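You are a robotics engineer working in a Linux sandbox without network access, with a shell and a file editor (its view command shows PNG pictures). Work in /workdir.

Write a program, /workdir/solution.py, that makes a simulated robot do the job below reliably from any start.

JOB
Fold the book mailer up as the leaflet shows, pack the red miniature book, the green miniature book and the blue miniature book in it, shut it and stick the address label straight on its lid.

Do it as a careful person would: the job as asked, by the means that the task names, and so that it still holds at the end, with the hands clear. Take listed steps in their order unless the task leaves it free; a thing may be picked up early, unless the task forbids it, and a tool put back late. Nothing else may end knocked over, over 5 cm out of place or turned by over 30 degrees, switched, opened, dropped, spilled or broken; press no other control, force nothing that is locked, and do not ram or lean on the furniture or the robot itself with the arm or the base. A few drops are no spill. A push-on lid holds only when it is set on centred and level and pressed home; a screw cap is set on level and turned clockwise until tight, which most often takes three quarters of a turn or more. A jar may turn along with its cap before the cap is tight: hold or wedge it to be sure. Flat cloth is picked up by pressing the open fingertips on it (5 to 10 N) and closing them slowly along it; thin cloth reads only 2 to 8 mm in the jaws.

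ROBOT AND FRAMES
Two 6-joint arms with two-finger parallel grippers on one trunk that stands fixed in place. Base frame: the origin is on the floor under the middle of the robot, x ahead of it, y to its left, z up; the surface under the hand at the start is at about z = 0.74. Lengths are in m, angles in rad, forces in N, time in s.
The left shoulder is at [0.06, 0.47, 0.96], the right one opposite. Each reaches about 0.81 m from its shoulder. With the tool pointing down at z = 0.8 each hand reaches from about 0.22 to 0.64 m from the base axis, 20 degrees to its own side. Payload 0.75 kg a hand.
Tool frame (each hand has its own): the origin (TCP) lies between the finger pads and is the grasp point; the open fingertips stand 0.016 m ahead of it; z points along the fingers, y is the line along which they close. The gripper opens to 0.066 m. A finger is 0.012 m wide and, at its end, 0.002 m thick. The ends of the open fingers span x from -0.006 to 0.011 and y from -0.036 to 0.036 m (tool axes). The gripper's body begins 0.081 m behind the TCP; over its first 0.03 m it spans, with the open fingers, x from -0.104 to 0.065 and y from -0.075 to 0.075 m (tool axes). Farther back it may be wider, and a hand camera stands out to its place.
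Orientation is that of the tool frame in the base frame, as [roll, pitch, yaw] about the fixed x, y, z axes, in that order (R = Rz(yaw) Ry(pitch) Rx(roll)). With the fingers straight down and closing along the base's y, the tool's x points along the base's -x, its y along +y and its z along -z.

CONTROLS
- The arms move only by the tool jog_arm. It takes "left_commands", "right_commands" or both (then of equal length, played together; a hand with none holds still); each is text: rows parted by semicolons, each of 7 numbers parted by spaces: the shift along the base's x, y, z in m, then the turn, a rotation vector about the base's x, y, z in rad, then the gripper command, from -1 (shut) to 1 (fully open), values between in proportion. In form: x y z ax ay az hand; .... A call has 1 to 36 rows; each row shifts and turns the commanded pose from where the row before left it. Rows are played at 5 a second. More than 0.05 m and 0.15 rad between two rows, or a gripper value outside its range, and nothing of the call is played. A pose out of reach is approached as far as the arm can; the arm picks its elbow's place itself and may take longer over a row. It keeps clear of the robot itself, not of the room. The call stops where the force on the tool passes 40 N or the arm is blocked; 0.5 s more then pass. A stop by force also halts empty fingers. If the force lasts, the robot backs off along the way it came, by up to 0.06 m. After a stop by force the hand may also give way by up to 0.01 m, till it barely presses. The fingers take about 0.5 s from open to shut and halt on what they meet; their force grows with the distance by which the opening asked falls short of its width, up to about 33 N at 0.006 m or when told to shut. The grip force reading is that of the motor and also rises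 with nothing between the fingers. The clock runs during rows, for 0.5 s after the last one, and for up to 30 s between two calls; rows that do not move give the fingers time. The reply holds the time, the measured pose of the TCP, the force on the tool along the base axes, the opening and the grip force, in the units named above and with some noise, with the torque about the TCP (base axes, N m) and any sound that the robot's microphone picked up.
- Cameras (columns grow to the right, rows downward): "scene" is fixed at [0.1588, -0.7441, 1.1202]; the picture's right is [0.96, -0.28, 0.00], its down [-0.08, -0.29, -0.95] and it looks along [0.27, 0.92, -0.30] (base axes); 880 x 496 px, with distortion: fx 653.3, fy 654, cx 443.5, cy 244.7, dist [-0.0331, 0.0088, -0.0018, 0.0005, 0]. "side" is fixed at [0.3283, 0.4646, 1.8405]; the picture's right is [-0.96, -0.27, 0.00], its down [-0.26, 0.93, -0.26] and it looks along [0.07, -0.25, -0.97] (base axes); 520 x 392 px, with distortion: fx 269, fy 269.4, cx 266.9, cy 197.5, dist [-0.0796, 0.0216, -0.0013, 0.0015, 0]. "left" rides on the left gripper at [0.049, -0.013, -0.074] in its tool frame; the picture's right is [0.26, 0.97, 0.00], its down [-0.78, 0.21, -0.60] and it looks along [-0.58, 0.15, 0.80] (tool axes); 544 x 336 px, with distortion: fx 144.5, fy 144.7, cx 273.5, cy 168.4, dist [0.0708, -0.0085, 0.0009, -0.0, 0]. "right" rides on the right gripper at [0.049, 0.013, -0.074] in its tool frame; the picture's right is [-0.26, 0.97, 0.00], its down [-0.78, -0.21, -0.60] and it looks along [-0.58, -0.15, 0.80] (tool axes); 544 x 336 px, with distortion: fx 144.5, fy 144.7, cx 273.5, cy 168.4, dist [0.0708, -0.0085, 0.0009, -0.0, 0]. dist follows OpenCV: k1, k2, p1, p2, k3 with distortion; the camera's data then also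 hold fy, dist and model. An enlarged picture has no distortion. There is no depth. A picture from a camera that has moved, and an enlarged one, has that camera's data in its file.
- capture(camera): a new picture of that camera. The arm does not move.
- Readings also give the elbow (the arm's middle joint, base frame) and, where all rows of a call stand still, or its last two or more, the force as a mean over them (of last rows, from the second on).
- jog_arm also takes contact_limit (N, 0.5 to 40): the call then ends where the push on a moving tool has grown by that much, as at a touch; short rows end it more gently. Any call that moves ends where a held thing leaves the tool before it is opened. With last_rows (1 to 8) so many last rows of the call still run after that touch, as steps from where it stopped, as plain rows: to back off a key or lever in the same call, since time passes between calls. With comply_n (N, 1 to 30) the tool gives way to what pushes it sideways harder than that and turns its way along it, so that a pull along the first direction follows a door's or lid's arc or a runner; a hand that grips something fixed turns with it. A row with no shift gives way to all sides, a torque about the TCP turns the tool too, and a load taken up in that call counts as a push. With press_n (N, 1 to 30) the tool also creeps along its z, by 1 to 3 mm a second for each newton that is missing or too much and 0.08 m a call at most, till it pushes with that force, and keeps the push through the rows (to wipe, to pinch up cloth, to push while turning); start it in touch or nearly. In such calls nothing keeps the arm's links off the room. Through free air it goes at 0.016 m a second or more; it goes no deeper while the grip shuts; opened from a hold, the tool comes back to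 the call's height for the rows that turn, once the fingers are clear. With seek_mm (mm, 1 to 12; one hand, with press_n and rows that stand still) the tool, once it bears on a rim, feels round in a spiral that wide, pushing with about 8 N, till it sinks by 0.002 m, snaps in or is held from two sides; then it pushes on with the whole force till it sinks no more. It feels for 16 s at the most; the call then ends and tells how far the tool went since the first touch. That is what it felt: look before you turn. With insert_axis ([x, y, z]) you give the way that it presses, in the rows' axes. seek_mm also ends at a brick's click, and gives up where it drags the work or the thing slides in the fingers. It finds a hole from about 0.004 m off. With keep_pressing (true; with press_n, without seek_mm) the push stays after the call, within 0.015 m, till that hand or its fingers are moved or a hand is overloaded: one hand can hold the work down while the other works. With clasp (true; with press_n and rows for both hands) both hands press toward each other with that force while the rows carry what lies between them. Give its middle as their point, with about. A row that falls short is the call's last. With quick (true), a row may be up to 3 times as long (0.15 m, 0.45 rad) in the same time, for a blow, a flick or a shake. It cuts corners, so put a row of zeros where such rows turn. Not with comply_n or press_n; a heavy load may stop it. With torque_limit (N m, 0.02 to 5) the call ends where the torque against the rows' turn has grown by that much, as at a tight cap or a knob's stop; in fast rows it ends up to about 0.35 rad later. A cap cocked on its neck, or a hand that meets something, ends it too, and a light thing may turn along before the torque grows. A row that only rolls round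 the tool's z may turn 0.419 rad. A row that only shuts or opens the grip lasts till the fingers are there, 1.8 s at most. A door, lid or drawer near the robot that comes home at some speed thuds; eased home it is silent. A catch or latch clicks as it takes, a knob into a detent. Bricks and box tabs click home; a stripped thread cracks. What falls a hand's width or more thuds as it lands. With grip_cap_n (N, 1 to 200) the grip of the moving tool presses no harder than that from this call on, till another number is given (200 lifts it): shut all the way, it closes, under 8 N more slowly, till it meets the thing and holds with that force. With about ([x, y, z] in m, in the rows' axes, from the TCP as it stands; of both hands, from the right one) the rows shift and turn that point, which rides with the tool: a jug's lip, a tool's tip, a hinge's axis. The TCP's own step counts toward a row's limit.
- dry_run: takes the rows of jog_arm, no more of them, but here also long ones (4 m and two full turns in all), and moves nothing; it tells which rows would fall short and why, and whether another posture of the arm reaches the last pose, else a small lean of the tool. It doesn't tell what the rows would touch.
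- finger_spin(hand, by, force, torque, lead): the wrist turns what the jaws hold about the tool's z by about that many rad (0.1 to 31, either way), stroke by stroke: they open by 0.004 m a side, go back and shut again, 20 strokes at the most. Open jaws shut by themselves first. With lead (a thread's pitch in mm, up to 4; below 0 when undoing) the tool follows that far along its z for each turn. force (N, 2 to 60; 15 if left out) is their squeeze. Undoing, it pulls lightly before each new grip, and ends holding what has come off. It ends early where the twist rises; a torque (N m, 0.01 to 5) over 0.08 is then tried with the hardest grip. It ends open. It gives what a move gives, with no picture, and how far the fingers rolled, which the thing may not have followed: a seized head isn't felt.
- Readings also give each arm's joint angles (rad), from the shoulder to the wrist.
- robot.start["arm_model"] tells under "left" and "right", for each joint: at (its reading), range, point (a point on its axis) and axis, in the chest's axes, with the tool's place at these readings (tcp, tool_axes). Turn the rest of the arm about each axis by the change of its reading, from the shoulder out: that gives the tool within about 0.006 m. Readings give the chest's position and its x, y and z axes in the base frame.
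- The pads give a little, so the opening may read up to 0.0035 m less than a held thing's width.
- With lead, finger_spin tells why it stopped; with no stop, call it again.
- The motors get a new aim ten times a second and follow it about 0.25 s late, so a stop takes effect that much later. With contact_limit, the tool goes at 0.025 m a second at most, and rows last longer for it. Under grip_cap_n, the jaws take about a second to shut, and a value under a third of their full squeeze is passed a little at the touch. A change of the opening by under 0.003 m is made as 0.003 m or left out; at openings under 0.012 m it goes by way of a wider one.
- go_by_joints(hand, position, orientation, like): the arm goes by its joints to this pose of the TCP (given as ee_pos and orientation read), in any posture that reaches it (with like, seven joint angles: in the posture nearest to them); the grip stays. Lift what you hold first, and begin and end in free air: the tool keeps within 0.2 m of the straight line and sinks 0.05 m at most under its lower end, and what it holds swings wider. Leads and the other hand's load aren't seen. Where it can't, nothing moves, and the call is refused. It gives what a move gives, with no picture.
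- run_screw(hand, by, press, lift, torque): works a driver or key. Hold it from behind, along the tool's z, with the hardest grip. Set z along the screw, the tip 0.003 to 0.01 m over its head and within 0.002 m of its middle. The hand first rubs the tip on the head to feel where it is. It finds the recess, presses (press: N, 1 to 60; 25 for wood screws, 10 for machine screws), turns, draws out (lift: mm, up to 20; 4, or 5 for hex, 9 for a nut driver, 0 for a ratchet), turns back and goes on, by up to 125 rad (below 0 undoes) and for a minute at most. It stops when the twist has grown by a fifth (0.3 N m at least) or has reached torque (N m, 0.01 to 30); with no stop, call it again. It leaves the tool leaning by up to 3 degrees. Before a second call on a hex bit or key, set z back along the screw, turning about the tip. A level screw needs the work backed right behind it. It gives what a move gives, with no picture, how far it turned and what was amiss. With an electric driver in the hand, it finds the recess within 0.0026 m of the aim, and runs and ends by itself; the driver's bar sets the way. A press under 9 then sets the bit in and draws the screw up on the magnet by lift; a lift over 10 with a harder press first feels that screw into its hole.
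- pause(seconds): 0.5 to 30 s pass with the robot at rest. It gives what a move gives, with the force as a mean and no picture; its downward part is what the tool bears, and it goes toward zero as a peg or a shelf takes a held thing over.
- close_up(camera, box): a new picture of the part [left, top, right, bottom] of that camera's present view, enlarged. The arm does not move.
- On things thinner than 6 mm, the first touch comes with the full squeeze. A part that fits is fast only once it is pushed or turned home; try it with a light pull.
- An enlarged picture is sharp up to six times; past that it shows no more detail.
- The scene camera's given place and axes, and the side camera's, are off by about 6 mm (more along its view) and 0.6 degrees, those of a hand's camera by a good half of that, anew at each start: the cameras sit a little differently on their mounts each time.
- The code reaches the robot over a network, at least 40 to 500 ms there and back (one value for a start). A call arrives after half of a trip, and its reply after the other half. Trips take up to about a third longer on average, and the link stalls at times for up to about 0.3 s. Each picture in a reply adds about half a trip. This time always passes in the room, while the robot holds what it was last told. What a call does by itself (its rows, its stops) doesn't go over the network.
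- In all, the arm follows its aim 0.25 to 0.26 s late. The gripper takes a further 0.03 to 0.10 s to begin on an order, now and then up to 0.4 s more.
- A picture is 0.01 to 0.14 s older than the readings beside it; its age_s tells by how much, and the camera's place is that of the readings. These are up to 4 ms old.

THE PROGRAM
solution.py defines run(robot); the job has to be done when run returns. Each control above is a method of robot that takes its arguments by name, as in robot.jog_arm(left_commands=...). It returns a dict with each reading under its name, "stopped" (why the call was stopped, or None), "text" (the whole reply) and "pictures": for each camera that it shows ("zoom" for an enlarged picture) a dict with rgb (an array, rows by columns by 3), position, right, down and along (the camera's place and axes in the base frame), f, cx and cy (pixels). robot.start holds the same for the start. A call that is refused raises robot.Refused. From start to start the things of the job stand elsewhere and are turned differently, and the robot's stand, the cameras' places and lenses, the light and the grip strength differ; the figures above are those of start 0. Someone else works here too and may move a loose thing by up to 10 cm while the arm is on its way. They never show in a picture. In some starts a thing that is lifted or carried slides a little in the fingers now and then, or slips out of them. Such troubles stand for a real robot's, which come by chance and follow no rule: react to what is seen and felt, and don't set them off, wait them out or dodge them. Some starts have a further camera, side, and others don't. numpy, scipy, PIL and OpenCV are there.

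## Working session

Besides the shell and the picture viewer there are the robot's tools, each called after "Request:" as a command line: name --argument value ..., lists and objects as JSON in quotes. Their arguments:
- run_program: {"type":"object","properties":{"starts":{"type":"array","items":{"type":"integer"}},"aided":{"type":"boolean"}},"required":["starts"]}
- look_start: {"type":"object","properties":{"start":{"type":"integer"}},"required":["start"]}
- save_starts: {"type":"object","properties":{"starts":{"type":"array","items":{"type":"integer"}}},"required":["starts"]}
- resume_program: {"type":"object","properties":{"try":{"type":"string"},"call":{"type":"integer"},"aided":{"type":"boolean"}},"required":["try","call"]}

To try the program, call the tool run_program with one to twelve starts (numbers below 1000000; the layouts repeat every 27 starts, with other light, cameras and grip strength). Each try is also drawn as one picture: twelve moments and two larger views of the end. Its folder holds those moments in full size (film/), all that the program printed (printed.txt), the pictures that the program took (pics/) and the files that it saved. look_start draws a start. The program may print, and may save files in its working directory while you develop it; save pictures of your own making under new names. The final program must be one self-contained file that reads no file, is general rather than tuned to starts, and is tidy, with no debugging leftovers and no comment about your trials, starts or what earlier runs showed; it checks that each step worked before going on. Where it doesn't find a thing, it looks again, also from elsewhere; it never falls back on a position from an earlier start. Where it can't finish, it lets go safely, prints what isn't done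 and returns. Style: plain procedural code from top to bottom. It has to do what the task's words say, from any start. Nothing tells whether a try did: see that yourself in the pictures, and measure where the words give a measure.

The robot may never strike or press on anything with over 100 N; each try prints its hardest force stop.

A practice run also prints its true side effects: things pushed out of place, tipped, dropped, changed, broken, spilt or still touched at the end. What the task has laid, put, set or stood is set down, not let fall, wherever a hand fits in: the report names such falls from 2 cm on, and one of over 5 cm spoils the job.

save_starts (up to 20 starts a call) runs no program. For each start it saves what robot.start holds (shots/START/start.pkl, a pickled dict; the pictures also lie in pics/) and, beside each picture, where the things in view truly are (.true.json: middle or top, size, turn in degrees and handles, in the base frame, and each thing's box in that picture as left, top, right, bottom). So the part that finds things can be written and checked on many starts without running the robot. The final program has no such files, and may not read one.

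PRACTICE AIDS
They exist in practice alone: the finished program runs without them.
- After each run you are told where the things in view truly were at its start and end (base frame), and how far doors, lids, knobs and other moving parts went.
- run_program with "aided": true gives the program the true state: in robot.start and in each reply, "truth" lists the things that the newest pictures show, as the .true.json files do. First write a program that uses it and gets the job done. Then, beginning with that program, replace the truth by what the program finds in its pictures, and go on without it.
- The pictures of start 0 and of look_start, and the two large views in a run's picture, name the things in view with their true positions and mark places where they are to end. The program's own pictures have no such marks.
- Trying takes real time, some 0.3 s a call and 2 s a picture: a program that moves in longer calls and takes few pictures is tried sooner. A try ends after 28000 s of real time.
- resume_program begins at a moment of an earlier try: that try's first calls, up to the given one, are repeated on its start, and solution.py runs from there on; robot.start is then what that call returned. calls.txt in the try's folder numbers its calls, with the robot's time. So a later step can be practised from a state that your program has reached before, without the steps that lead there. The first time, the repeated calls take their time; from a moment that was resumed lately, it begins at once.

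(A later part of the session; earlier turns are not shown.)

```bash
cd /workdir && cat dev/e_fold.py dev/f_side.py
```

```text
# ---------------------------------------------------------------- working on the mailer


def move(hand, *poses, **pace):
    return play({hand: glide(hand, poses, **pace)})


def withdraw(hand, by, speed=0.12):
    """Draw the fingers back along themselves by so many mm."""
    p, R = true_pose(hand, S['aim'][hand])
    return move(hand, (p - by * MM * R[:, 2], R, S['grip'][hand], FREE), speed=speed)


def hold(hand, u, v, axes, force=18, brace=(0, 0), gap=0):
    """Press the mailer onto the table with the fingertips."""
    move(hand, pose(hand, (u, v, 6), axes, gap), pose(hand, (u, v, 3.5), axes, gap, push=(0, 0, -3)), speed=0.06)
    while move(hand, pose(hand, (u, v, 3.5), axes, gap, push=(*brace, -force))) and force > 10:
        force -= 5
    print('    hold', S['reply'][hand + '_wrist_force'])


def follow(hand, path, start, end, finger=0, speed=0.05, within=1.0, stray=None):
    """Lead a fingertip along path(angle) until it has truly come to the end; False if it strays off the path."""
    goal = tip_of(hand, path(end), finger)
    tangent = tip_of(hand, path(end + 0.5), finger) - tip_of(hand, path(end - 0.5), finger)
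    aim = end
    for _ in range(5):
        steps = np.linspace(start, aim, 2 + int(abs(aim - start) / 6))[1:]
        if move(hand, *[path(a) for a in steps], speed=speed):
            return False
        miss = goal - tip(hand, finger)
        lag = miss @ tangent / (tangent @ tangent)
        if stray is not None and miss @ stray < -1:
            return False
        if lag < within:
            return True
        start, aim = aim, min(aim + 1.3 * lag, end + 35)
    return lag < 3 * within


def scoop(hand, name, point, axes, angle, force):
    """Raise a flat panel by friction: one fingertip on the table presses on its edge, then rises with it."""
    inward, finger, point = cross(PANELS[name]['axis'], UP), lower_finger(axes), np.array([*point, 0.0])

    def path(a, push=force, out=0.0, down=0.0):
        x, r = swung(name, a, point - out * inward)
        return pose(hand, x, axes, 36, finger, push * r @ inward - down * UP)

    move(hand, pose(hand, point - 4 * inward + 3 * UP, axes, 36, finger), path(0, 0, 3, 2), path(0, 3, 0, 3),
         path(0, force, 0, 2), speed=0.02)
    return follow(hand, path, 0, angle, finger, speed=0.02, stray=inward / 7), path


def unload(*hands, rise=18):
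    """Take the push off the fingertips, then lift them straight up."""
    rows = {}
    for hand in hands:
        p, R = true_pose(hand, S['aim'][hand])
        p = np.r_[true_pose(hand, S['q'][hand])[0][:2], p[2]]
        gap = S['grip'][hand]
        rows[hand] = glide(hand, [(p, R, gap, FREE), (p + 4 * MM * UP, R, gap, FREE), (p + rise * MM * UP, R, gap, FREE)], 0.1)
    play(rows)


def slide(target, u=135):
    """Slide the open mailer over the table with a fingertip on either side flap."""
    start, axes = S['box'].copy(), pointing(160, 15)

    def fingers(part, height, force):
        S['box'] = start + part * (target - start)
        return {hand: pose(hand, (u, 0, height), axes, push=(0, 0, -force)) for hand in HANDS}

    def together(*stages, speed=0.04):
        play({hand: glide(hand, [stage[hand] for stage in stages], speed) for hand in HANDS})

    go({hand: t[:3] for hand, t in fingers(0, 20, 0).items()}, True)
    together(fingers(0, 5, 0), fingers(0, 3.5, 6))
    far = np.linalg.norm(target[:2] - start[:2]) + u * MM * abs(target[2] - start[2])
    together(*[fingers(f, 3.5, 6) for f in np.linspace(0, 1 + 6 * MM / max(far, 0.02), 2 + int(far / 0.007))[1:]])
    S['box'] = target.copy()
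    unload(*HANDS, rise=30)


def raise_back(hand):
    """Get a finger under the lid by its wing and swing lid and back wall up."""
    holder = OTHER[hand]
    on_lid, on_base = pointing(140, 20, 20), pointing(130, 22, -40)
    upright, flat = pointing(172, 14, 90), pointing(180, 55, 90)
    finger = lower_finger(upright)
    go({holder: pose(holder, (75, 170, 20), on_lid)[:3], hand: pose(hand, (153, 174, 12), upright, 36, finger)[:3]}, True)
    hold(holder, 75, 170, on_lid, brace=(-3, 0))
    cheat(hand, tag='held')
    ok, path = scoop(hand, 'right wing', (146, 174), upright, 23, 9)
    move(hand, path(12, 4), path(8, 0, 8), speed=0.03)
    unload(holder)

    def under(u, height):
        return pose(hand, (u, 180, height), flat, 66, finger)

    go({hand: under(154, 12)[:3], holder: pose(holder, (20, -10, 20), on_base)[:3]}, True)
    hold(holder, 20, -10, on_base)
    cheat(hand, tag='held')
    move(hand, under(151, 4), under(148, 2), under(136, 2), speed=0.02)
    move(hand, under(86, 3))

    def arc(a, u=86):
        x, r = swung('back', a, (u, 180, 0))
        return pose(hand, x, facing(pointing(180, 55 + 15 * min(1, a / 45))[:, 2], -finger * r[:, 2]), 66, finger)

    assume(back=70)
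    move(hand, *[arc(a) for a in np.linspace(5, 92, 12)], speed=0.08)
    cheat(tag='up')
    assume(back=50)
    move(hand, arc(75), arc(60), arc(45), speed=0.08)
    withdraw(hand, 75)
    unload(holder, rise=40)


def raise_front(hand):
    """Tip the base up by pressing the back wall down, set it down with a finger under the front wall, and crease that."""
    holder, on_base, axes = OTHER[hand], pointing(188, 28, 85), pointing(94, 39, -90)
    back = S['folds']['back']

    def on_back(a):
        return pose(holder, swung('back', a, (65, 92, 4))[0], on_base)

    def at(v, height, u=30):
        return pose(hand, (u, v, height), axes, 66, 1)

    def arc(a):
        return at(*swung('front', a, (0, -102, 0))[0][1:])

    go({holder: on_back(back + 35)[:3], hand: at(-116, 80)[:3]}, True)
    move(holder, *[on_back(a) for a in np.linspace(back + 5, back - 19, 4)], speed=0.06)
    move(hand, at(-112, 35), at(-100, 10), at(-92, 4), speed=0.08)
    move(holder, on_back(back + 5), pose(holder, (55, 12, 50), on_base), pose(holder, (55, 0, 30), on_base), speed=0.08)
    hold(holder, 55, 0, on_base)
    cheat(hand, tag='held')
    follow(hand, arc, 30, 100, 1, speed=0.06, within=5)
    cheat(tag='up')
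    move(hand, arc(80), arc(60), arc(48), speed=0.08)
    unload(holder, rise=10)
    hold(holder, 55, 33, on_base)
    cheat(hand, tag='held')
    assume(front=145)
    follow(hand, arc, 50, 148, 1, speed=0.06)
    cheat(hand, tag='over')
    assume(front=78)
    move(hand, *[arc(a) for a in (120, 100, 80, 60)], at(-115, 80), speed=0.1)


def crease_back(hand):
    """Take the lid between the fingers and fold the back wall well past upright."""
    holder, on_flap = OTHER[hand], pointing(180, 8, 170)

    def fork(a, u=78, wider=0):
        x = swung('back', a, (u, 145, max(0, u - 92) * 0.12 - wider / 2))[0]
        r = swung('back', min(a, 142), x)[1]
        return pose(hand, x, facing(pointing(180, np.interp(a, [90, 140], [54, 38]))[:, 2], r[:, 2]),
                    np.interp(a, [110, 140], [14, 22]) + wider, -1)

    back = S['folds']['back']
    go({holder: pose(holder, (150, -70, 110), pointing(140, 20, 0), 60)[:3]})
    go({holder: pose(holder, (195, 0, 90), on_flap, 60)[:3]})
    hold(holder, 195, 0, on_flap, gap=60)
    unload(hand, rise=90)
    go({hand: pose(hand, (170, 40, 110), pointing(180, 40, 90), 50)[:3]})
    go({hand: fork(back + 8, 165, 36)[:3]}, True)
    cheat(hand, tag='held')
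    back = S['folds']['back']
    move(hand, fork(back, 155, 36), fork(back, 78, 36), fork(back), speed=0.08)
    assume(back=140)
    follow(hand, fork, back, 152, -1, speed=0.08)
    cheat(hand, tag='over')
    assume(back=72)
    move(hand, *[fork(a) for a in np.linspace(135, 78, 8)], fork(76, 78, 26), fork(76, 165, 26), speed=0.1)
    cheat(tag='back')


def on_front(hand, height=34, force=0, gap=0, v=-51.5):
    """The pose that pinches the front wall."""
    return pose(hand, (52, v, height), facing(pointing(180, 25)[:, 2], (0, 1, 0)), gap, push=(0, 0, -force))


def steady_front(hand):
    """Pinch the front wall upright and press the mailer onto the table with it."""
    top = swung('front', S['folds']['front'], (0, -114, 0))[0][1]
    go({hand: on_front(hand, 85, 0, 44, top)[:3]}, True)
    move(hand, on_front(hand, 55, 0, 44, top), on_front(hand, gap=44), speed=0.08)
    move(hand, *[on_front(hand, gap=gap) for gap in (25, 8, 0, 0, 0)])
    move(hand, on_front(hand, force=10))


def carry(hand, target):
    """Draw the mailer to another place by its pinched front wall."""
    start, poses = S['box'].copy(), []
    for part in np.linspace(0, 1, 6):
        S['box'] = start + part * (target - start)
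        poses.append(on_front(hand, 37))
    move(hand, *poses, on_front(hand), on_front(hand, force=10), speed=0.08)


def limit_grip(hand, force):
    play({hand: [(S['aim'][hand], S['grip'][hand], S['push'][hand])]}, grip_cap_n=force)


def let_go(hand, gap=36, by=60):
    """Take the push off, open the fingers and draw them back."""
    p, R = true_pose(hand, S['aim'][hand])
    move(hand, (p, R, S['grip'][hand], FREE), *[(p, R, gap * MM, FREE)] * 3)
    withdraw(hand, by)


def blend(x, marks, leans):
    """Tool axes between those given as (azimuth, lean, roll) at the marks."""
    return pointing(*[np.interp(x, marks, column) for column in np.transpose(leans)])


def fold_ear(hand, wall):
    """Sweep an ear round with one finger, then pinch it flat on its wall with the other."""
    way = 1 if wall == 'back' else -1
    hinge = swung('back', S['folds'][wall], (0, 86, 0))[0][1]

    def inner_finger(u, out, gap, height=35):
        lean = np.interp(u, [90, 138], [60 if wall == 'back' else 56, 48])
        return pose(hand, (u, way * out, height), facing(pointing(180, lean)[:, 2], (0, -1, 0)), gap, way)

    def sweep(a):
        return inner_finger(104 + 34 * np.cos(np.radians(a)), hinge - 34 * np.sin(np.radians(a)), np.interp(a, [0, 80], [30, 66]))

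    go({hand: inner_finger(168, hinge + 35, 30, 70)[:3]}, True)
    move(hand, inner_finger(138, hinge + 33, 30), *[sweep(a) for a in range(0, 121, 15)], speed=0.08)
    move(hand, inner_finger(86, 25, 36), *[inner_finger(86, min(49.5, 54 - gap), gap) for gap in (20, 10, 0, 0, 0)], speed=0.06)
    move(hand, *[inner_finger(88, 52.5 - gap, gap) for gap in (20, 40, 56, 56)], speed=0.06)
    withdraw(hand, 85)


def on_inner(raised, bend, d):
    """Place (u, height) on the outside of the inner wall, d mm from its crease."""
    R, t = panel_frames({'right outer': raised, 'right top': min(bend, 90), 'right inner': max(0, bend - 90)})['right inner']
    return (R @ [173.1 + d, 0, -2] + t / MM + 1.5 * UP)[[0, 2]]


def raise_flap(hand):
    """Tip the mailer up to get a finger under a side flap, stand that up and break its upper crease."""
    holder, outer = OTHER[hand], lower_finger(pointing(180, 30, 90))

    def at(u, height, lean=30):
        return pose(hand, (u, -28, height), pointing(180, lean, 90), 66, outer)

    go({hand: at(248, 90)[:3]})
    move(holder, on_front(holder), on_front(holder, 60, v=-48.5), speed=0.06)
    move(hand, at(248, 10), at(240, 5), at(216, 5), speed=0.08)
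    move(holder, on_front(holder), on_front(holder, force=10), speed=0.06)
    move(hand, *[at(*on_inner(a, 0, np.interp(a, [10, 40], [42, 36]))) for a in range(10, 91, 10)],
         *[at(*on_inner(90, b, 36), 30 + b / 5) for b in (20, 40, 60, 75)], speed=0.08)
    move(hand, at(*on_inner(90, 40, 40), 33), at(140, 112), at(175, 125), speed=0.1)


def astride(hand, height, gap, force=0, u=100, lean=0.5):
    """The pose that takes a side wall between the fingers."""
    return pose(hand, (u, -22, height), pointing(180, lean, -90), gap, push=(0, 0, -force))


def roll_flap(hand):
    """Roll the inner wall down over the ears with one finger while the other backs the outer wall."""
    inner = -lower_finger(pointing(180, 10, -90))

    def at(u, height, lean, gap):
        return pose(hand, (u, -22, height), pointing(180, lean, -90 + np.interp(u, [70, 190], [0, 15]) * (height > 70)), gap, inner)

    def rolled(bend, d):
        lean = np.interp(bend, [60, 110, 145], [20, 16, -3])
        u, height = on_inner(90, bend, d)
        return at(u, height, lean, max(13, (np.interp(bend, [80, 120], [116, 105]) - u) / np.cos(np.radians(lean))))

    go({hand: at(185, 140, 8, 10)[:3]})
    move(hand, at(185, 88, 8, 10), at(140, 88, 10, 20), rolled(35, 20), speed=0.08)
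    move(hand, *[rolled(*x) for x in [(60, 20), (85, 26), (108, 36), (125, 44), (140, 48), (150, 48), (158, 46)]], speed=0.04)
    cheat(tag='158'); lagq(hand); print(jaws(hand))


def steady_back(hand):
    """Pinch the back wall upright, reaching in over its ear; returns the way out."""
    def at(u, v, height, lean, gap):
        return pose(hand, (u, v, height), facing(pointing(180, lean)[:, 2], (0, -1, 0)), gap)

    v = swung('back', S['folds']['back'], (0, 100, 0))[0][1]
    way_in = [at(154, v + 5, 76, 38, 56), at(112, v + 3, 62, 47, 56), at(86, v, 40, 58, 56)]
    go({hand: pose(hand, (170, 0, 120), pointing(180, 30, 0), 56)[:3]})
    go({hand: way_in[0][:3]}, True)
    move(hand, *way_in[1:], speed=0.08)
    cheat(tag='in'); lagq(hand)
    move(hand, *[at(86, np.interp(gap, [20, 50], [48, v]), 40, 58, gap) for gap in (35, 20, 8, 0, 0, 0)])
    cheat(tag='back'); print('    ', tip(hand))
    return [at(86, 51.5, 40, 58, 56)] * 3 + way_in[1::-1]


def jaws(hand):
    return S['reply'][hand + '_finger_gap'] / MM


def close_wall(hand):
    """Squeeze the side wall shut low down; rolling the hand meanwhile lifts the tab along the floor to its slot."""
    for _ in range(4):
        middle = 104.5 - jaws(hand) / 2
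        limit_grip(hand, 8)
        move(hand, *[astride(hand, 17, 0, 6, middle, -3)] * 3, astride(hand, 17, 0, 0, middle, -3))
        print('    low', jaws(hand), tip(hand))
        middle = 104.5 - jaws(hand) / 2
        limit_grip(hand, 200)
        move(hand, *[astride(hand, 17 + 2 * f, 0, 0, middle + f * (100 - middle), -3 + 10 * f) for f in (0.2, 0.4, 0.6, 0.8, 1, 1, 1)])
        cheat(tag='rolled'); print('    ', jaws(hand), S['reply'][hand + '_finger_force'], tip(hand))
        if jaws(hand) < 11:
            break
    move(hand, *[astride(hand, 19, 0)] * 3)
    cheat(tag='full'); print('    ', jaws(hand), tip(hand))


def seat_tab(hand, first):
    """Stroke down the lightly pinched side wall to draw its tab into the slot, then press the wall home from above."""
    holder = OTHER[hand]
    if first:
        let_go(holder)
        cheat(tag='let go')
    limit_grip(hand, 8)
    if first:
        way_out = steady_back(holder)
    move(hand, astride(hand, 19, 0, 6), astride(hand, 6, 0, 10), speed=0.02)
    cheat(tag='dragged'); print('    ', jaws(hand), tip(hand))
    limit_grip(hand, 200)
    move(hand, *[astride(hand, 12, 26)] * 3, astride(hand, 78, 26), speed=0.1)
    cheat(tag='off')
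    move(hand, *[astride(hand, 78, 1, u=98.5)] * 2, astride(hand, 68, 1, u=98.5), astride(hand, 65, 1, 18, 98.5), speed=0.06)
    cheat(tag='pressed')
    unload(hand, rise=40)
    if first:
        move(holder, *way_out, speed=0.08)
    else:
        let_go(holder)
```

```bash
cd /workdir && cat dev/g_pack.py dev/z_dev.py exp/e27.py build.py
```

```text
# ---------------------------------------------------------------- packing the books

BOOK = np.array([54.0, 78.0, 16.0])
PACKING_LEAN = 18


def comfortable(hand, p, R):
    """Whether a tool pose lies well within the arm's reach."""
    try:
        q = posture(hand, p, R)
    except Trouble:
        return False
    return np.linalg.norm(p - 0.2 * R[:, 2] - S['model'][hand]['point'][1]) < 0.585 and q[4] > 0.2 and abs(q[5]) < 2.98


def book_grip(hand, top, yaw):
    """Tool axes across a book, as near as the arm allows to those that it is packed with."""
    ways = [(abs(lean - PACKING_LEAN) + 1.2 * abs(skew) + 2 * abs(tilt), end, lean, skew, tilt) for end in (90, -90)
            for lean in (18, 24, 12, 6, 0) for skew in (0, 5, -5, 10, -10) for tilt in (0, 5, -5)]
    for _, end, lean, skew, tilt in sorted(ways):
        azimuth = np.degrees(yaw) + end + skew
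        R = turn(about_z(np.radians(azimuth))[:, 0] * np.radians(tilt)) @ pointing(azimuth, lean, 180)
        if all(comfortable(hand, top + height * MM * UP - R @ TIP, R) for height in (-10, 60)):
            return R
    raise Trouble('a book is out of reach')


def take_book(hand, top, yaw, depth):
    """Pick a book up across its width, with the fingertips so many mm below its top."""
    R = book_grip(hand, top, yaw)

    def at(height, gap=OPEN):
        return top + height * MM * UP - R @ TIP, R, gap, FREE

    go({hand: at(60)[:3]})
    move(hand, at(8), speed=0.1)
    settle([hand])
    move(hand, at(-depth), speed=0.04)
    settle([hand], tries=1)
    limit_grip(hand, 14)
    move(hand, *[at(-depth, 0)] * 5)
    print('   grip', jaws(hand), (true_pose(hand, S['q'][hand])[0] + R @ TIP - top) * 1000)
    move(hand, at(15, 0), speed=0.05)
    move(hand, at(60, 0), speed=0.15)


def in_mailer(hand, u, height, gap, force=0):
    return pose(hand, (u, 4, height), pointing(90, PACKING_LEAN, 180), gap, push=(0, 0, -force))


def lay_book(hand, u, depth):
    """Set the held book down on the mailer's floor and let go of it."""
    rest = 3 + BOOK[2] - depth
    go({hand: pose(hand, (u + 90, -20, 125), pointing(90, PACKING_LEAN, 180))[:3]})
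    move(hand, in_mailer(hand, u, 100, 0), speed=0.12)
    settle([hand])
    move(hand, in_mailer(hand, u, rest + 24, 0), speed=0.08)
    settle([hand])
    move(hand, in_mailer(hand, u, rest, 0), in_mailer(hand, u, rest, 0, 3), speed=0.04)
    print('   down', jaws(hand), tip(hand))
    move(hand, *[in_mailer(hand, u, rest + 1, 61)] * 3, in_mailer(hand, u, 32, 61), speed=0.06)


def push_book(hand, start, end):
    """Push a book along the mailer's floor with the shut fingers."""
    behind = np.sign(start - end) * (BOOK[0] / 2 + 6)
    move(hand, *[in_mailer(hand, start + behind * 1.25, 32, 0)] * 2, in_mailer(hand, start + behind * 1.25, 9, 0), speed=0.08)
    follow(hand, lambda u: in_mailer(hand, np.sign(end) * u + behind, 9, 0), abs(start) - 8, abs(end), speed=0.04)
    print('   pushed', tip(hand))
    move(hand, in_mailer(hand, end + behind * 1.3, 30, 0), speed=0.08)

import pickle, base64, time, zlib
np.set_printoptions(precision=1, suppress=True, linewidth=200)
NCALL = [0]
class Counted:
    def __init__(self, robot): self.r = robot; self.start = robot.start; self.Refused = robot.Refused
    def __getattr__(self, name):
        f = getattr(self.r, name)
        def call(**kw):
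            NCALL[0] += 1
            out = f(**kw)
            if out.get('truth'): S['truth'] = out['truth']
            t = [l[:200] for l in out['text'].split('\n') if l and not re.match(r'(clock|left_|right_|chest|\w+ joints allow)', l)]
            if t and name not in ('capture', 'close_up'): print('   TEXT', NCALL[0], t)
            if out.get('stopped') and 'left the tool' in out['stopped']: print('   (left tool)', NCALL[0])
            return out
        return call
def checkpoint(name):
    d = {k: v for k, v in S.items() if k not in ('robot', 'sights', 'reply', 'truth')}
    d['ncall'] = NCALL[0]
    pickle.dump(d, open('ck_%s.pkl' % name, 'wb')); print('CK', name, 'call', NCALL[0], 't', S['reply']['clock'])
def begin(robot):
    robot = Counted(robot)
    if STATE:
        S.update(pickle.loads(zlib.decompress(base64.b64decode(STATE)))); S['robot'] = robot; NCALL[0] = S['ncall']
        S['reply'] = robot.start; S.setdefault('push', {h: FREE for h in HANDS}); S.setdefault('reset', set()); S.setdefault('unsure', set(HANDS))
    return robot
SHORT = {'front wall': 'F', 'back wall': 'B', 'lid': 'L', 'right front ear': 'RFe', 'right back ear': 'RBe', 'left front ear': 'LFe', 'left back ear': 'LBe',
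         'right outer wall': 'Ro', 'right wall top': 'Rt', 'right inner wall': 'Ri', 'left outer wall': 'Lo', 'left wall top': 'Lt', 'left inner wall': 'Li', 'right lid wing': 'Rw', 'left lid wing': 'Lw'}
def truth():
    o = []
    for t in S.get('truth', []):
        if 'now' in t and abs(t['now']) > 0.15: o.append('%s=%.1f' % (SHORT.get(t['name'][12:], t['name'][12:]), t['now']))
        if t['name'] == 'book mailer': o.append('box %s %d t%d' % (','.join('%d' % round(x * 1000) for x in t['centre']), t['yaw'], t['tilt']))
    return ' '.join(sorted(o))
def zoom_at(name, x, size=0.12):
    o, B = box_frame(); pic = S['pic0'][name]
    if name in HANDS: pic = dict(pic, q=S['q'][name])
    p, R = camera_pose(pic); c = (o + B @ (np.array(x) * MM) - p) @ R; m = pixels(pic, c); w = size * pic['f'] / c[2]; h = w * pic['size'][0] / pic['size'][1]
    w = min(w, pic['size'][1] / 2 - 1); h = min(h, pic['size'][0] / 2 - 1)
    m = np.clip(m, [w, h], [pic['size'][1] - w, pic['size'][0] - h])
    return look(name, [m[0] - w, m[1] - h, m[0] + w, m[1] + h])
def keep_pics(start):
    S['pic0'] = {n: dict({k: v for k, v in p.items() if k != 'rgb'}, size=p['rgb'].shape) for n, p in start['pictures'].items()}
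def rep(tag, h, f=0, pic=None):
    if pic: zoom_at(*pic)
    B = box_frame()[1]
    print(tag, tip(h, f), 'F', -B.T @ S['reply'][h + '_wrist_force'], 'felt', B.T @ felt(h), truth() if pic else '')
def angles(x, size=0.1, cam='side'):
    zoom_at(cam, x, size)
    return {SHORT.get(t['name'][12:], t['name'][12:]): t['now'] for t in S.get('truth', []) if 'now' in t}
def dry(targets):
    cmds = {}
    for h, poses in targets.items():
        p0, R0 = S['command'][h]; rows = []; q = S['aim'][h]
        for t in poses:
            q = posture(h, t[0], t[1]); p, R = chain(h, q)[:2]
            rows.append(' '.join('%.5f' % x for x in [*(p - p0), *turn_of(R @ R0.T), 2 * t[2] / OPEN - 1])); p0, R0 = p, R
        cmds[h + '_commands'] = ';'.join(rows)
    return S['robot'].dry_run(**cmds)
MOCK = False

LOCAL={'front':(0,-82.9),'back':(0,83.1),'lid':(0,164.5),'base':(0,0)}
for _n,_s in SIDE.items(): LOCAL.update({_n+' outer':(135*_s,0),_n+' top':(169.8*_s,0),_n+' inner':(203.9*_s,0),_n+' wing':(115.4*_s,164.3),_n+' front ear':(122.5*_s,-81.6),_n+' back ear':(122.5*_s,81.6)})
def pname(t): return t['name'][12:].replace(' wall top',' top').replace(' wall','').replace('lid wing','wing').replace(' flap','') or 'base'
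LOCAL['tuck']=(0,242)
def true_state():
    T=[t for t in S.get('truth',[]) if t['name'].startswith('book mailer') and 'centre' in t and pname(t) in LOCAL]
    f=dict(S['folds']); f.update({pname(t):t['now'] for t in T if 'now' in t})
    if len(T)<3: return S['box'],f
    seen=[pname(t) for t in T]
    free=['base']+[k for k in PANELS if k!='base' and (abs(f.get(k,0)-93)<0.05 or k not in seen and any(PANELS[n]['parent']==k for n in seen))]
    def res(x):
        F=panel_frames({**f,**dict(zip(free,x[3:]))}); o,B=box_frame(x[:3])
        return np.r_[np.concatenate([o+B@(F[pname(t)][0]@np.r_[LOCAL[pname(t)],0]*MM+F[pname(t)][1])-t['centre'] for t in T]),[(a-f.get(k,0))*1e-5 for k,a in zip(free,x[3:])]]
    r=least_squares(res,np.r_[S['box'],[f.get(k,0) for k in free]]); f.update(zip(free,r.x[3:]))
    if abs(f['base'])<1: f['base']=0
    if np.abs(r.fun).max()>.003: print('   misfit',np.abs(r.fun).max()*1000)
    return r.x[:3],f
def short(f): return ' '.join('%s=%.0f'%('tilt' if k=='base' else ''.join(w[0] for w in k.split()).upper(),v) for k,v in sorted(f.items()) if abs(v)>1.5)
def cheat(*cams,tag=''):
    if MOCK: return
    got={}; S['truth']=[]
    for c in ('side',)+cams:
        pic=zoom_at(c,(0,30,40),0.3) if c=='side' else look(c)
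        got.update({t['name']:t for t in S['truth']}); S['truth']=list(got.values())
        if c!='side': SHOTS.append((pic,len(SHOTS)))
    S['box'],S['folds']=true_state()
    for k,(pic,i) in enumerate(SHOTS):
        if not isinstance(i,tuple): SHOTS[k]=(pic,(S['box'],S['folds']))
    if SHOTS: pickle.dump(SHOTS,open('shots.pkl','wb'))
    print(' ',tag,short(S['folds']),'|',(S['box']*[1000,1000,57.296]),*[box_frame()[1].T@felt(h) for h in cams if h in HANDS])
SHOTS=[]
def assume(**f):
    S['folds'].update({k.replace('_',' '):v for k,v in f.items()})
def lagq(h): print('    ',h,'tip',tip(h),'lag',np.degrees(S['aim'][h]-S['q'][h]),'q',np.degrees(S['q'][h]).round(),'F',S['reply'][h+'_wrist_force'])
def books_in_box():
    o,B=box_frame()
    for t in S.get('truth',[]):
        if t['name']=='miniature book':
            x=B.T@(np.array(t['centre'])-o)/MM
            if abs(x[0])<150: print('     book',x,'yaw %.0f tilt %d'%((t['yaw']-np.degrees(S['box'][2])+90)%180-90,t['tilt']))
def run(robot):
    robot=begin(robot); h='left'
    go({'right':pose('right',(230,-40,150),pointing(180,20,-60),56)[:3]})
    go({h:pose(h,(150,-40,150),pointing(120,20,120),66)[:3]})
    for k,(x,y,yaw) in enumerate([(.586,.341,4),(.572,.448,7),(.559,.555,10)]):
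        depth=10 if k<2 else 7
        take_book(h,np.array([x,y,.768]),np.radians(yaw),depth)
        u=(-28,28,0)[k]
        lay_book(h,u,depth)
        if k<2: push_book(h,u,u/28*58)
        move(h,in_mailer(h,0,100,S['grip'][h]/MM),pose(h,(90,-20,125),pointing(90,18,180),66),speed=.15)
        cheat(h,tag='book'); books_in_box()
    limit_grip(h,200); checkpoint('packed')
import sys,glob,base64,zlib,re
# build.py exp.py [checkpoint.pkl]
parts=[open(f).read() for f in sorted(glob.glob('dev/[a-y]_*.py'))]
st=''
if len(sys.argv)>2:
    import pickle
    st=base64.b64encode(zlib.compress(open(sys.argv[2],'rb').read())).decode(); print('resume call',pickle.load(open(sys.argv[2],'rb'))['ncall'])
src=''.join(parts)+open('dev/z_dev.py').read()+'\nSTATE=%r\n'%st+open(sys.argv[1]).read()
compile(src,'solution.py','exec'); open('solution.py','w').write(src)
```

Request:
resume_program --try "runs/063_start15" --call 229 --aided true

```text
start 15: the program crashed; ended at 535 s after 45 calls; force stops 3, the hardest at 51 N; side effects: mini book green is still touched; picture: runs/065_start15/film.png
truly, at the start (base frame, m): book mailer middle [0.338, 0.037, 0.741], turned -91.0 degrees; miniature book middle [0.586, 0.341, 0.76], turned 4.0 degrees; book mailer inside top [0.342, 0.036, 0.743], turned -91.0 degrees; miniature book middle [0.572, 0.448, 0.76], turned 7.0 degrees; miniature book middle [0.559, 0.555, 0.76], turned 10.0 degrees; address label middle [0.358, -0.263, 0.815], turned -94.0 degrees; book mailer back wall middle [0.422, 0.036, 0.741], turned to -0.0 degrees (shut 90.0, open 0.0); book mailer right outer wall middle [0.337, -0.098, 0.741], turned to -0.0 degrees (shut 90.0, open 0.0); book mailer front wall middle [0.256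, 0.037, 0.741], turned to 0.0 degrees (shut 90.0, open 0.0); book mailer right back ear middle [0.419, -0.087, 0.741], turned to 0.0 degrees (shut 90.0, open 0.0); book mailer right front ear middle [0.256, -0.085, 0.741], turned to -0.0 degrees (shut 90.0, open 0.0); book mailer right wall top middle [0.337, -0.133, 0.741], turned to -0.0 degrees (shut 90.0, open 0.0); book mailer lid middle [0.503, 0.035, 0.741], turned to -0.0 degrees (shut 90.0, open 0.0); book mailer right inner wall middle [0.336, -0.167, 0.741], turned to -0.0 degrees (shut 90.0, open 0.0); book mailer right lid wing middle [0.502, -0.08, 0.741], turned to 0.0 degrees (shut 90.0, open 0.0); book mailer left outer wall middle [0.34, 0.172, 0.741], turned to -0.0 degrees (shut 90.0, open 0.0)
truly, at the end (base frame, m): book mailer middle [0.294, -0.097, 0.793], turned -48.0 degrees; miniature book middle [0.385, 0.047, 0.748], turned 94.0 degrees; book mailer inside top [0.295, -0.096, 0.789], turned -48.0 degrees; miniature book middle [0.161, -0.053, 0.867], turned 65.0 degrees; miniature book middle [0.559, 0.555, 0.76], turned 10.0 degrees; address label middle [0.358, -0.263, 0.815], turned -94.0 degrees; book mailer right front ear middle [0.383, -0.152, 0.822], turned to 89.8 degrees (shut 90.0, open 0.0); book mailer front wall middle [0.318, -0.076, 0.844], turned to 90.4 degrees (shut 90.0, open 0.0); book mailer left front ear middle [0.25, -0.002, 0.822], turned to 89.5 degrees (shut 90.0, open 0.0); book mailer right inner wall middle [0.382, -0.148, 0.793], turned to 85.0 degrees (shut 90.0, open 0.0); book mailer left outer wall middle [0.249, 0.001, 0.793], turned to 89.6 degrees (shut 90.0, open 0.0); book mailer right outer wall middle [0.387, -0.154, 0.793], turned to 89.6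 degrees (shut 90.0, open 0.0); book mailer right wall top middle [0.408, -0.13, 0.793], turned to 94.3 degrees (shut 90.0, open 0.0); book mailer right back ear middle [0.383, -0.152, 0.764], turned to 89.6 degrees (shut 90.0, open 0.0); book mailer left wall top middle [0.275, 0.019, 0.793], turned to 94.4 degrees (shut 90.0, open 0.0); label feeder middle [0.401, -0.266, 0.777], turned -94.0 degrees
truly, parts that move: book mailer back wall turns from 90 (shut) to 0 (open) degrees: -0 at the start, -0 to 91.2 on the way, 90.2 at the end; book mailer right outer wall turns from 90 (shut) to 0 (open) degrees: -0 at the start, -0 to 90.1 on the way, 89.6 at the end; book mailer front wall turns from 90 (shut) to 0 (open) degrees: 0 at the start, 0 to 90.6 on the way, 90.4 at the end; book mailer right back ear turns from 90 (shut) to 0 (open) degrees: 0 at the start, 0 to 101 on the way, 89.6 at the end; book mailer right front ear turns from 90 (shut) to 0 (open) degrees: -0 at the start, -0 to 101 on the way, 89.8 at the end; book mailer right wall top turns from 90 (shut) to 0 (open) degrees: -0 at the start, -0 to 97.6 on the way, 94.3 at the end; book mailer lid turns from 90 (shut) to 0 (open) degrees: -0 at the start, -0.2 to 65.7 on the way, 41.1 at the end; book mailer right inner wall turns from 90 (shut) to 0 (open) degrees: -0 at the start, -0 to 109.9 on the way, 85 at the end
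now the measured one']
stopped: stopped in row 3 (left hand): the force on the tool passed its limit at 40 N (the readings are from after the stop); the commanded pose is now the measured one
   TEXT 255 ['stops so far: 2, the hardest at 51 N']
   TEXT 256 ['stops so far: 3, the hardest at 51 N', 'stopped in row 5 (left hand): the force on the tool passed its limit at 40 N (the readings are from after the stop); the commanded pose is now the measured one']
stopped: stopped in row 5 (left hand): the force on the tool passed its limit at 40 N (the readings are from after the stop); the commanded pose is now the measured one
   pushed [11.6  4.1  1.8]
   TEXT 257 ['stops so far: 3, the hardest at 51 N']
   TEXT 258 ['stops so far: 3, the hardest at 51 N']
  book B=90 tilt=90 F=90 LBE=90 LFE=90 LI=89 LO=90 LT=94 LW=-7 L=37 RBE=90 RFE=90 RI=85 RO=90 RT=94 RW=-14 | [ 255.8 -131.3  -48.4] [-5.  -1.1  0.4]
   TEXT 261 ['stops so far: 3, the hardest at 51 N']
   TEXT 262 ['stops so far: 3, the hardest at 51 N']
   TEXT 263 ['stops so far: 3, the hardest at 51 N']
   TEXT 264 ['stops so far: 3, the hardest at 51 N']
   TEXT 265 ['stops so far: 3, the hardest at 51 N']
   TEXT 266 ['stops so far: 3, the hardest at 51 N']
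   TEXT 267 ['stops so far: 3, the hardest at 51 N']
   TEXT 268 ['stops so far: 3, the hardest at 51 N']
   TEXT 269 ['stops so far: 3, the hardest at 51 N']
   TEXT 270 ['stops so far: 3, the hardest at 51 N']
   TEXT 271 ['stops so far: 3, the hardest at 51 N']
   grip 15.4 [ 4.6  3.6 -4.8]
   TEXT 272 ['stops so far: 3, the hardest at 51 N']
   TEXT 273 ['stops so far: 3, the hardest at 51 N']
   TEXT 274 ['stops so far: 3, the hardest at 51 N']
Traceback (most recent call last):
  File "solution.py", line 1170, in run
    lay_book(h,u,depth)
    ~~~~~~~~^^^^^^^^^^^
  File "solution.py", line 1042, in lay_book
    move(hand, in_mailer(hand, u, 100, 0), speed=0.12)
    ~~~~^^^^^^^^^^^^^^^^^^^^^^^^^^^^^^^^^^^^^^^^^^^^^^
  File "solution.py", line 651, in move
    return play({hand: glide(hand, poses, **pace)})
                       ~~~~~^^^^^^^^^^^^^^^^^^^^^
  File "solution.py", line 260, in glide
    raise Trouble('the %s hand cannot reach %s' % (hand, np.round(p, 3)))
<run_path>.Trouble: the left hand cannot reach [ 0.2 -0.1  0.9]
```

View /workdir/runs/065_start15/film.png

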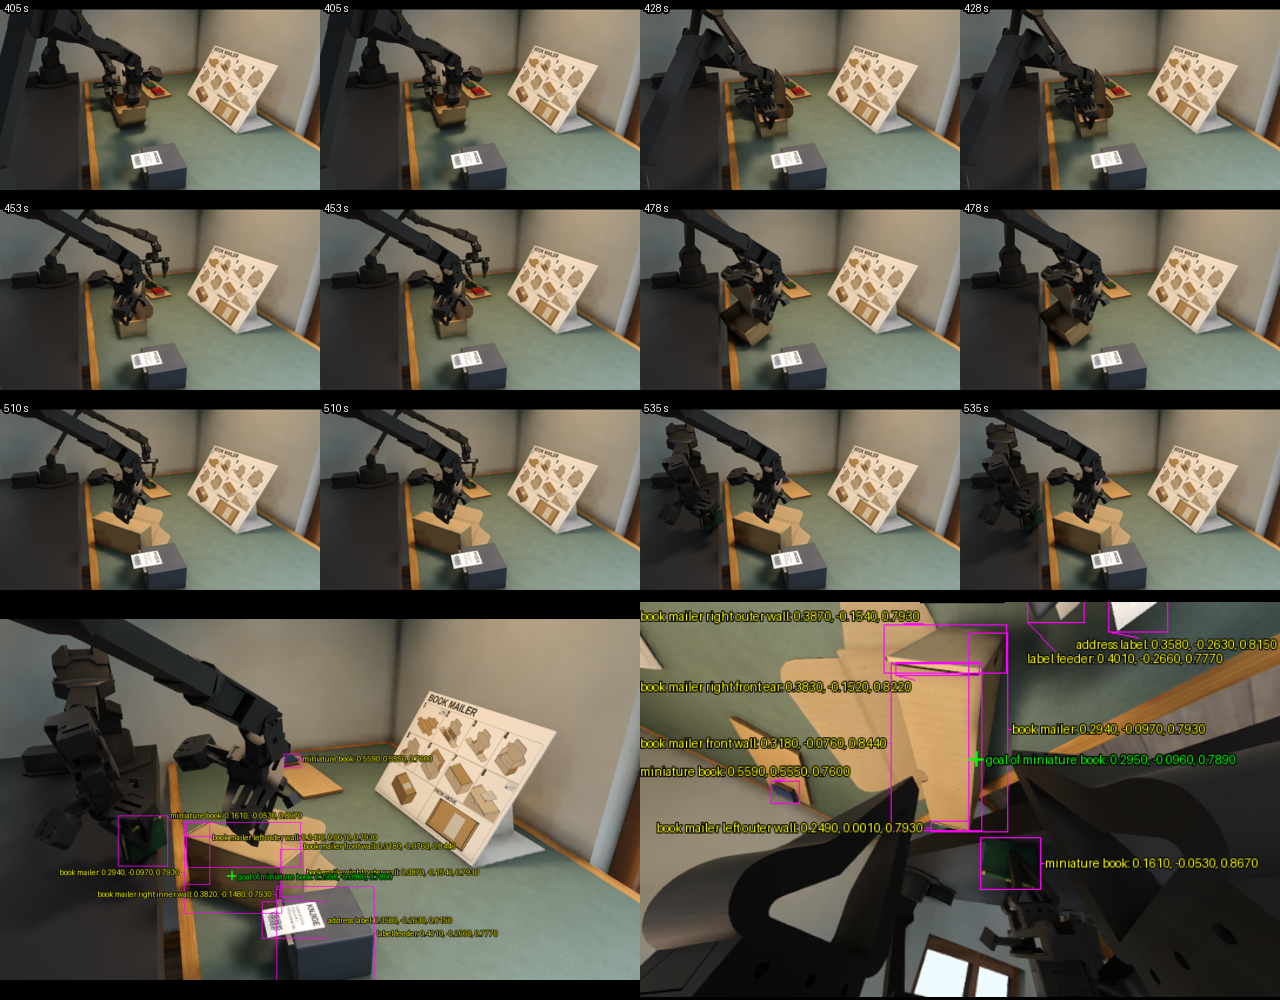

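```bash
cd /workdir && cut -c1-260 runs/065_start15/printed.txt | head -40; tail -48 runs/065_start15/calls.txt | cut -c1-160; ls runs/065_start15/pics runs/065_start15/film
```

```text
   grip 53.4 [  1.4   0.4 -11.6]
   TEXT 253 ['stops so far: 1, the hardest at 51 N', 'stopped in row 3 (left hand): the force on the tool passed its limit at 51 N (the readings are from after the stop); the commanded pose is now the measured one']
stopped: stopped in row 3 (left hand): the force on the tool passed its limit at 51 N (the readings are from after the stop); the commanded pose is now the measured one
   down 54.199999999999996 [-28.6  10.1  38.9]
   TEXT 254 ['stops so far: 2, the hardest at 51 N', 'stopped in row 3 (left hand): the force on the tool passed its limit at 40 N (the readings are from after the stop); the commanded pose is now the measured one']
stopped: stopped in row 3 (left hand): the force on the tool passed its limit at 40 N (the readings are from after the stop); the commanded pose is now the measured one
   TEXT 255 ['stops so far: 2, the hardest at 51 N']
   TEXT 256 ['stops so far: 3, the hardest at 51 N', 'stopped in row 5 (left hand): the force on the tool passed its limit at 40 N (the readings are from after the stop); the commanded pose is now the measured one']
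stopped: stopped in row 5 (left hand): the force on the tool passed its limit at 40 N (the readings are from after the stop); the commanded pose is now the measured one
   pushed [11.6  4.1  1.8]
   TEXT 257 ['stops so far: 3, the hardest at 51 N']
   TEXT 258 ['stops so far: 3, the hardest at 51 N']
  book B=90 tilt=90 F=90 LBE=90 LFE=90 LI=89 LO=90 LT=94 LW=-7 L=37 RBE=90 RFE=90 RI=85 RO=90 RT=94 RW=-14 | [ 255.8 -131.3  -48.4] [-5.  -1.1  0.4]
   TEXT 261 ['stops so far: 3, the hardest at 51 N']
   TEXT 262 ['stops so far: 3, the hardest at 51 N']
   TEXT 263 ['stops so far: 3, the hardest at 51 N']
   TEXT 264 ['stops so far: 3, the hardest at 51 N']
   TEXT 265 ['stops so far: 3, the hardest at 51 N']
   TEXT 266 ['stops so far: 3, the hardest at 51 N']
   TEXT 267 ['stops so far: 3, the hardest at 51 N']
   TEXT 268 ['stops so far: 3, the hardest at 51 N']
   TEXT 269 ['stops so far: 3, the hardest at 51 N']
   TEXT 270 ['stops so far: 3, the hardest at 51 N']
   TEXT 271 ['stops so far: 3, the hardest at 51 N']
   grip 15.4 [ 4.6  3.6 -4.8]
   TEXT 272 ['stops so far: 3, the hardest at 51 N']
   TEXT 273 ['stops so far: 3, the hardest at 51 N']
   TEXT 274 ['stops so far: 3, the hardest at 51 N']
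Traceback (most recent call last):
  File "solution.py", line 1170, in run
    lay_book(h,u,depth)
    ~~~~~~~~^^^^^^^^^^^
  File "solution.py", line 1042, in lay_book
    move(hand, in_mailer(hand, u, 100, 0), speed=0.12)
    ~~~~^^^^^^^^^^^^^^^^^^^^^^^^^^^^^^^^^^^^^^^^^^^^^^
  File "solution.py", line 651, in move
227 443.5 s jog_arm
228 444.9 s jog_arm
229 445.3 s close_up
230 447.9 s jog_arm
231 450.0 s jog_arm
232 453.3 s jog_arm
233 454.7 s jog_arm
234 456.1 s jog_arm
235 457.4 s jog_arm
236 458.6 s jog_arm
237 460.1 s jog_arm
238 461.3 s jog_arm
239 462.4 s jog_arm
240 464.8 s jog_arm
241 466.3 s jog_arm
242 467.5 s jog_arm
243 475.6 s jog_arm
244 477.6 s jog_arm
245 479.4 s jog_arm
246 480.8 s jog_arm
247 482.1 s jog_arm
248 483.3 s jog_arm
249 485.1 s jog_arm
250 486.4 s jog_arm
251 487.7 s jog_arm
252 489.0 s jog_arm
253 490.3 s jog_arm
254 491.7 s jog_arm
255 493.9 s jog_arm
256 495.7 s jog_arm
257 497.2 s jog_arm
258 499.4 s jog_arm
259 499.8 s close_up
260 500.3 s capture
261 501.6 s go_by_joints
262 509.7 s jog_arm
263 511.8 s jog_arm
264 513.3 s jog_arm
265 514.5 s jog_arm
266 515.8 s jog_arm
267 517.0 s jog_arm
268 518.5 s jog_arm
269 519.8 s jog_arm
270 520.8 s jog_arm
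271 524.5 s jog_arm
272 525.9 s jog_arm
273 527.2 s jog_arm
274 535.2 s jog_arm
runs/065_start15/film:
00_405s.png
01_405s.png
02_428s.png
03_428s.png
04_453s.png
05_453s.png
06_478s.png
07_478s.png
08_510s.png
09_510s.png
10_535s.png
11_535s.png

runs/065_start15/pics:
284_zoom.json
284_zoom.png
316_zoom.json
316_zoom.png
317_left.json
317_left.png
```

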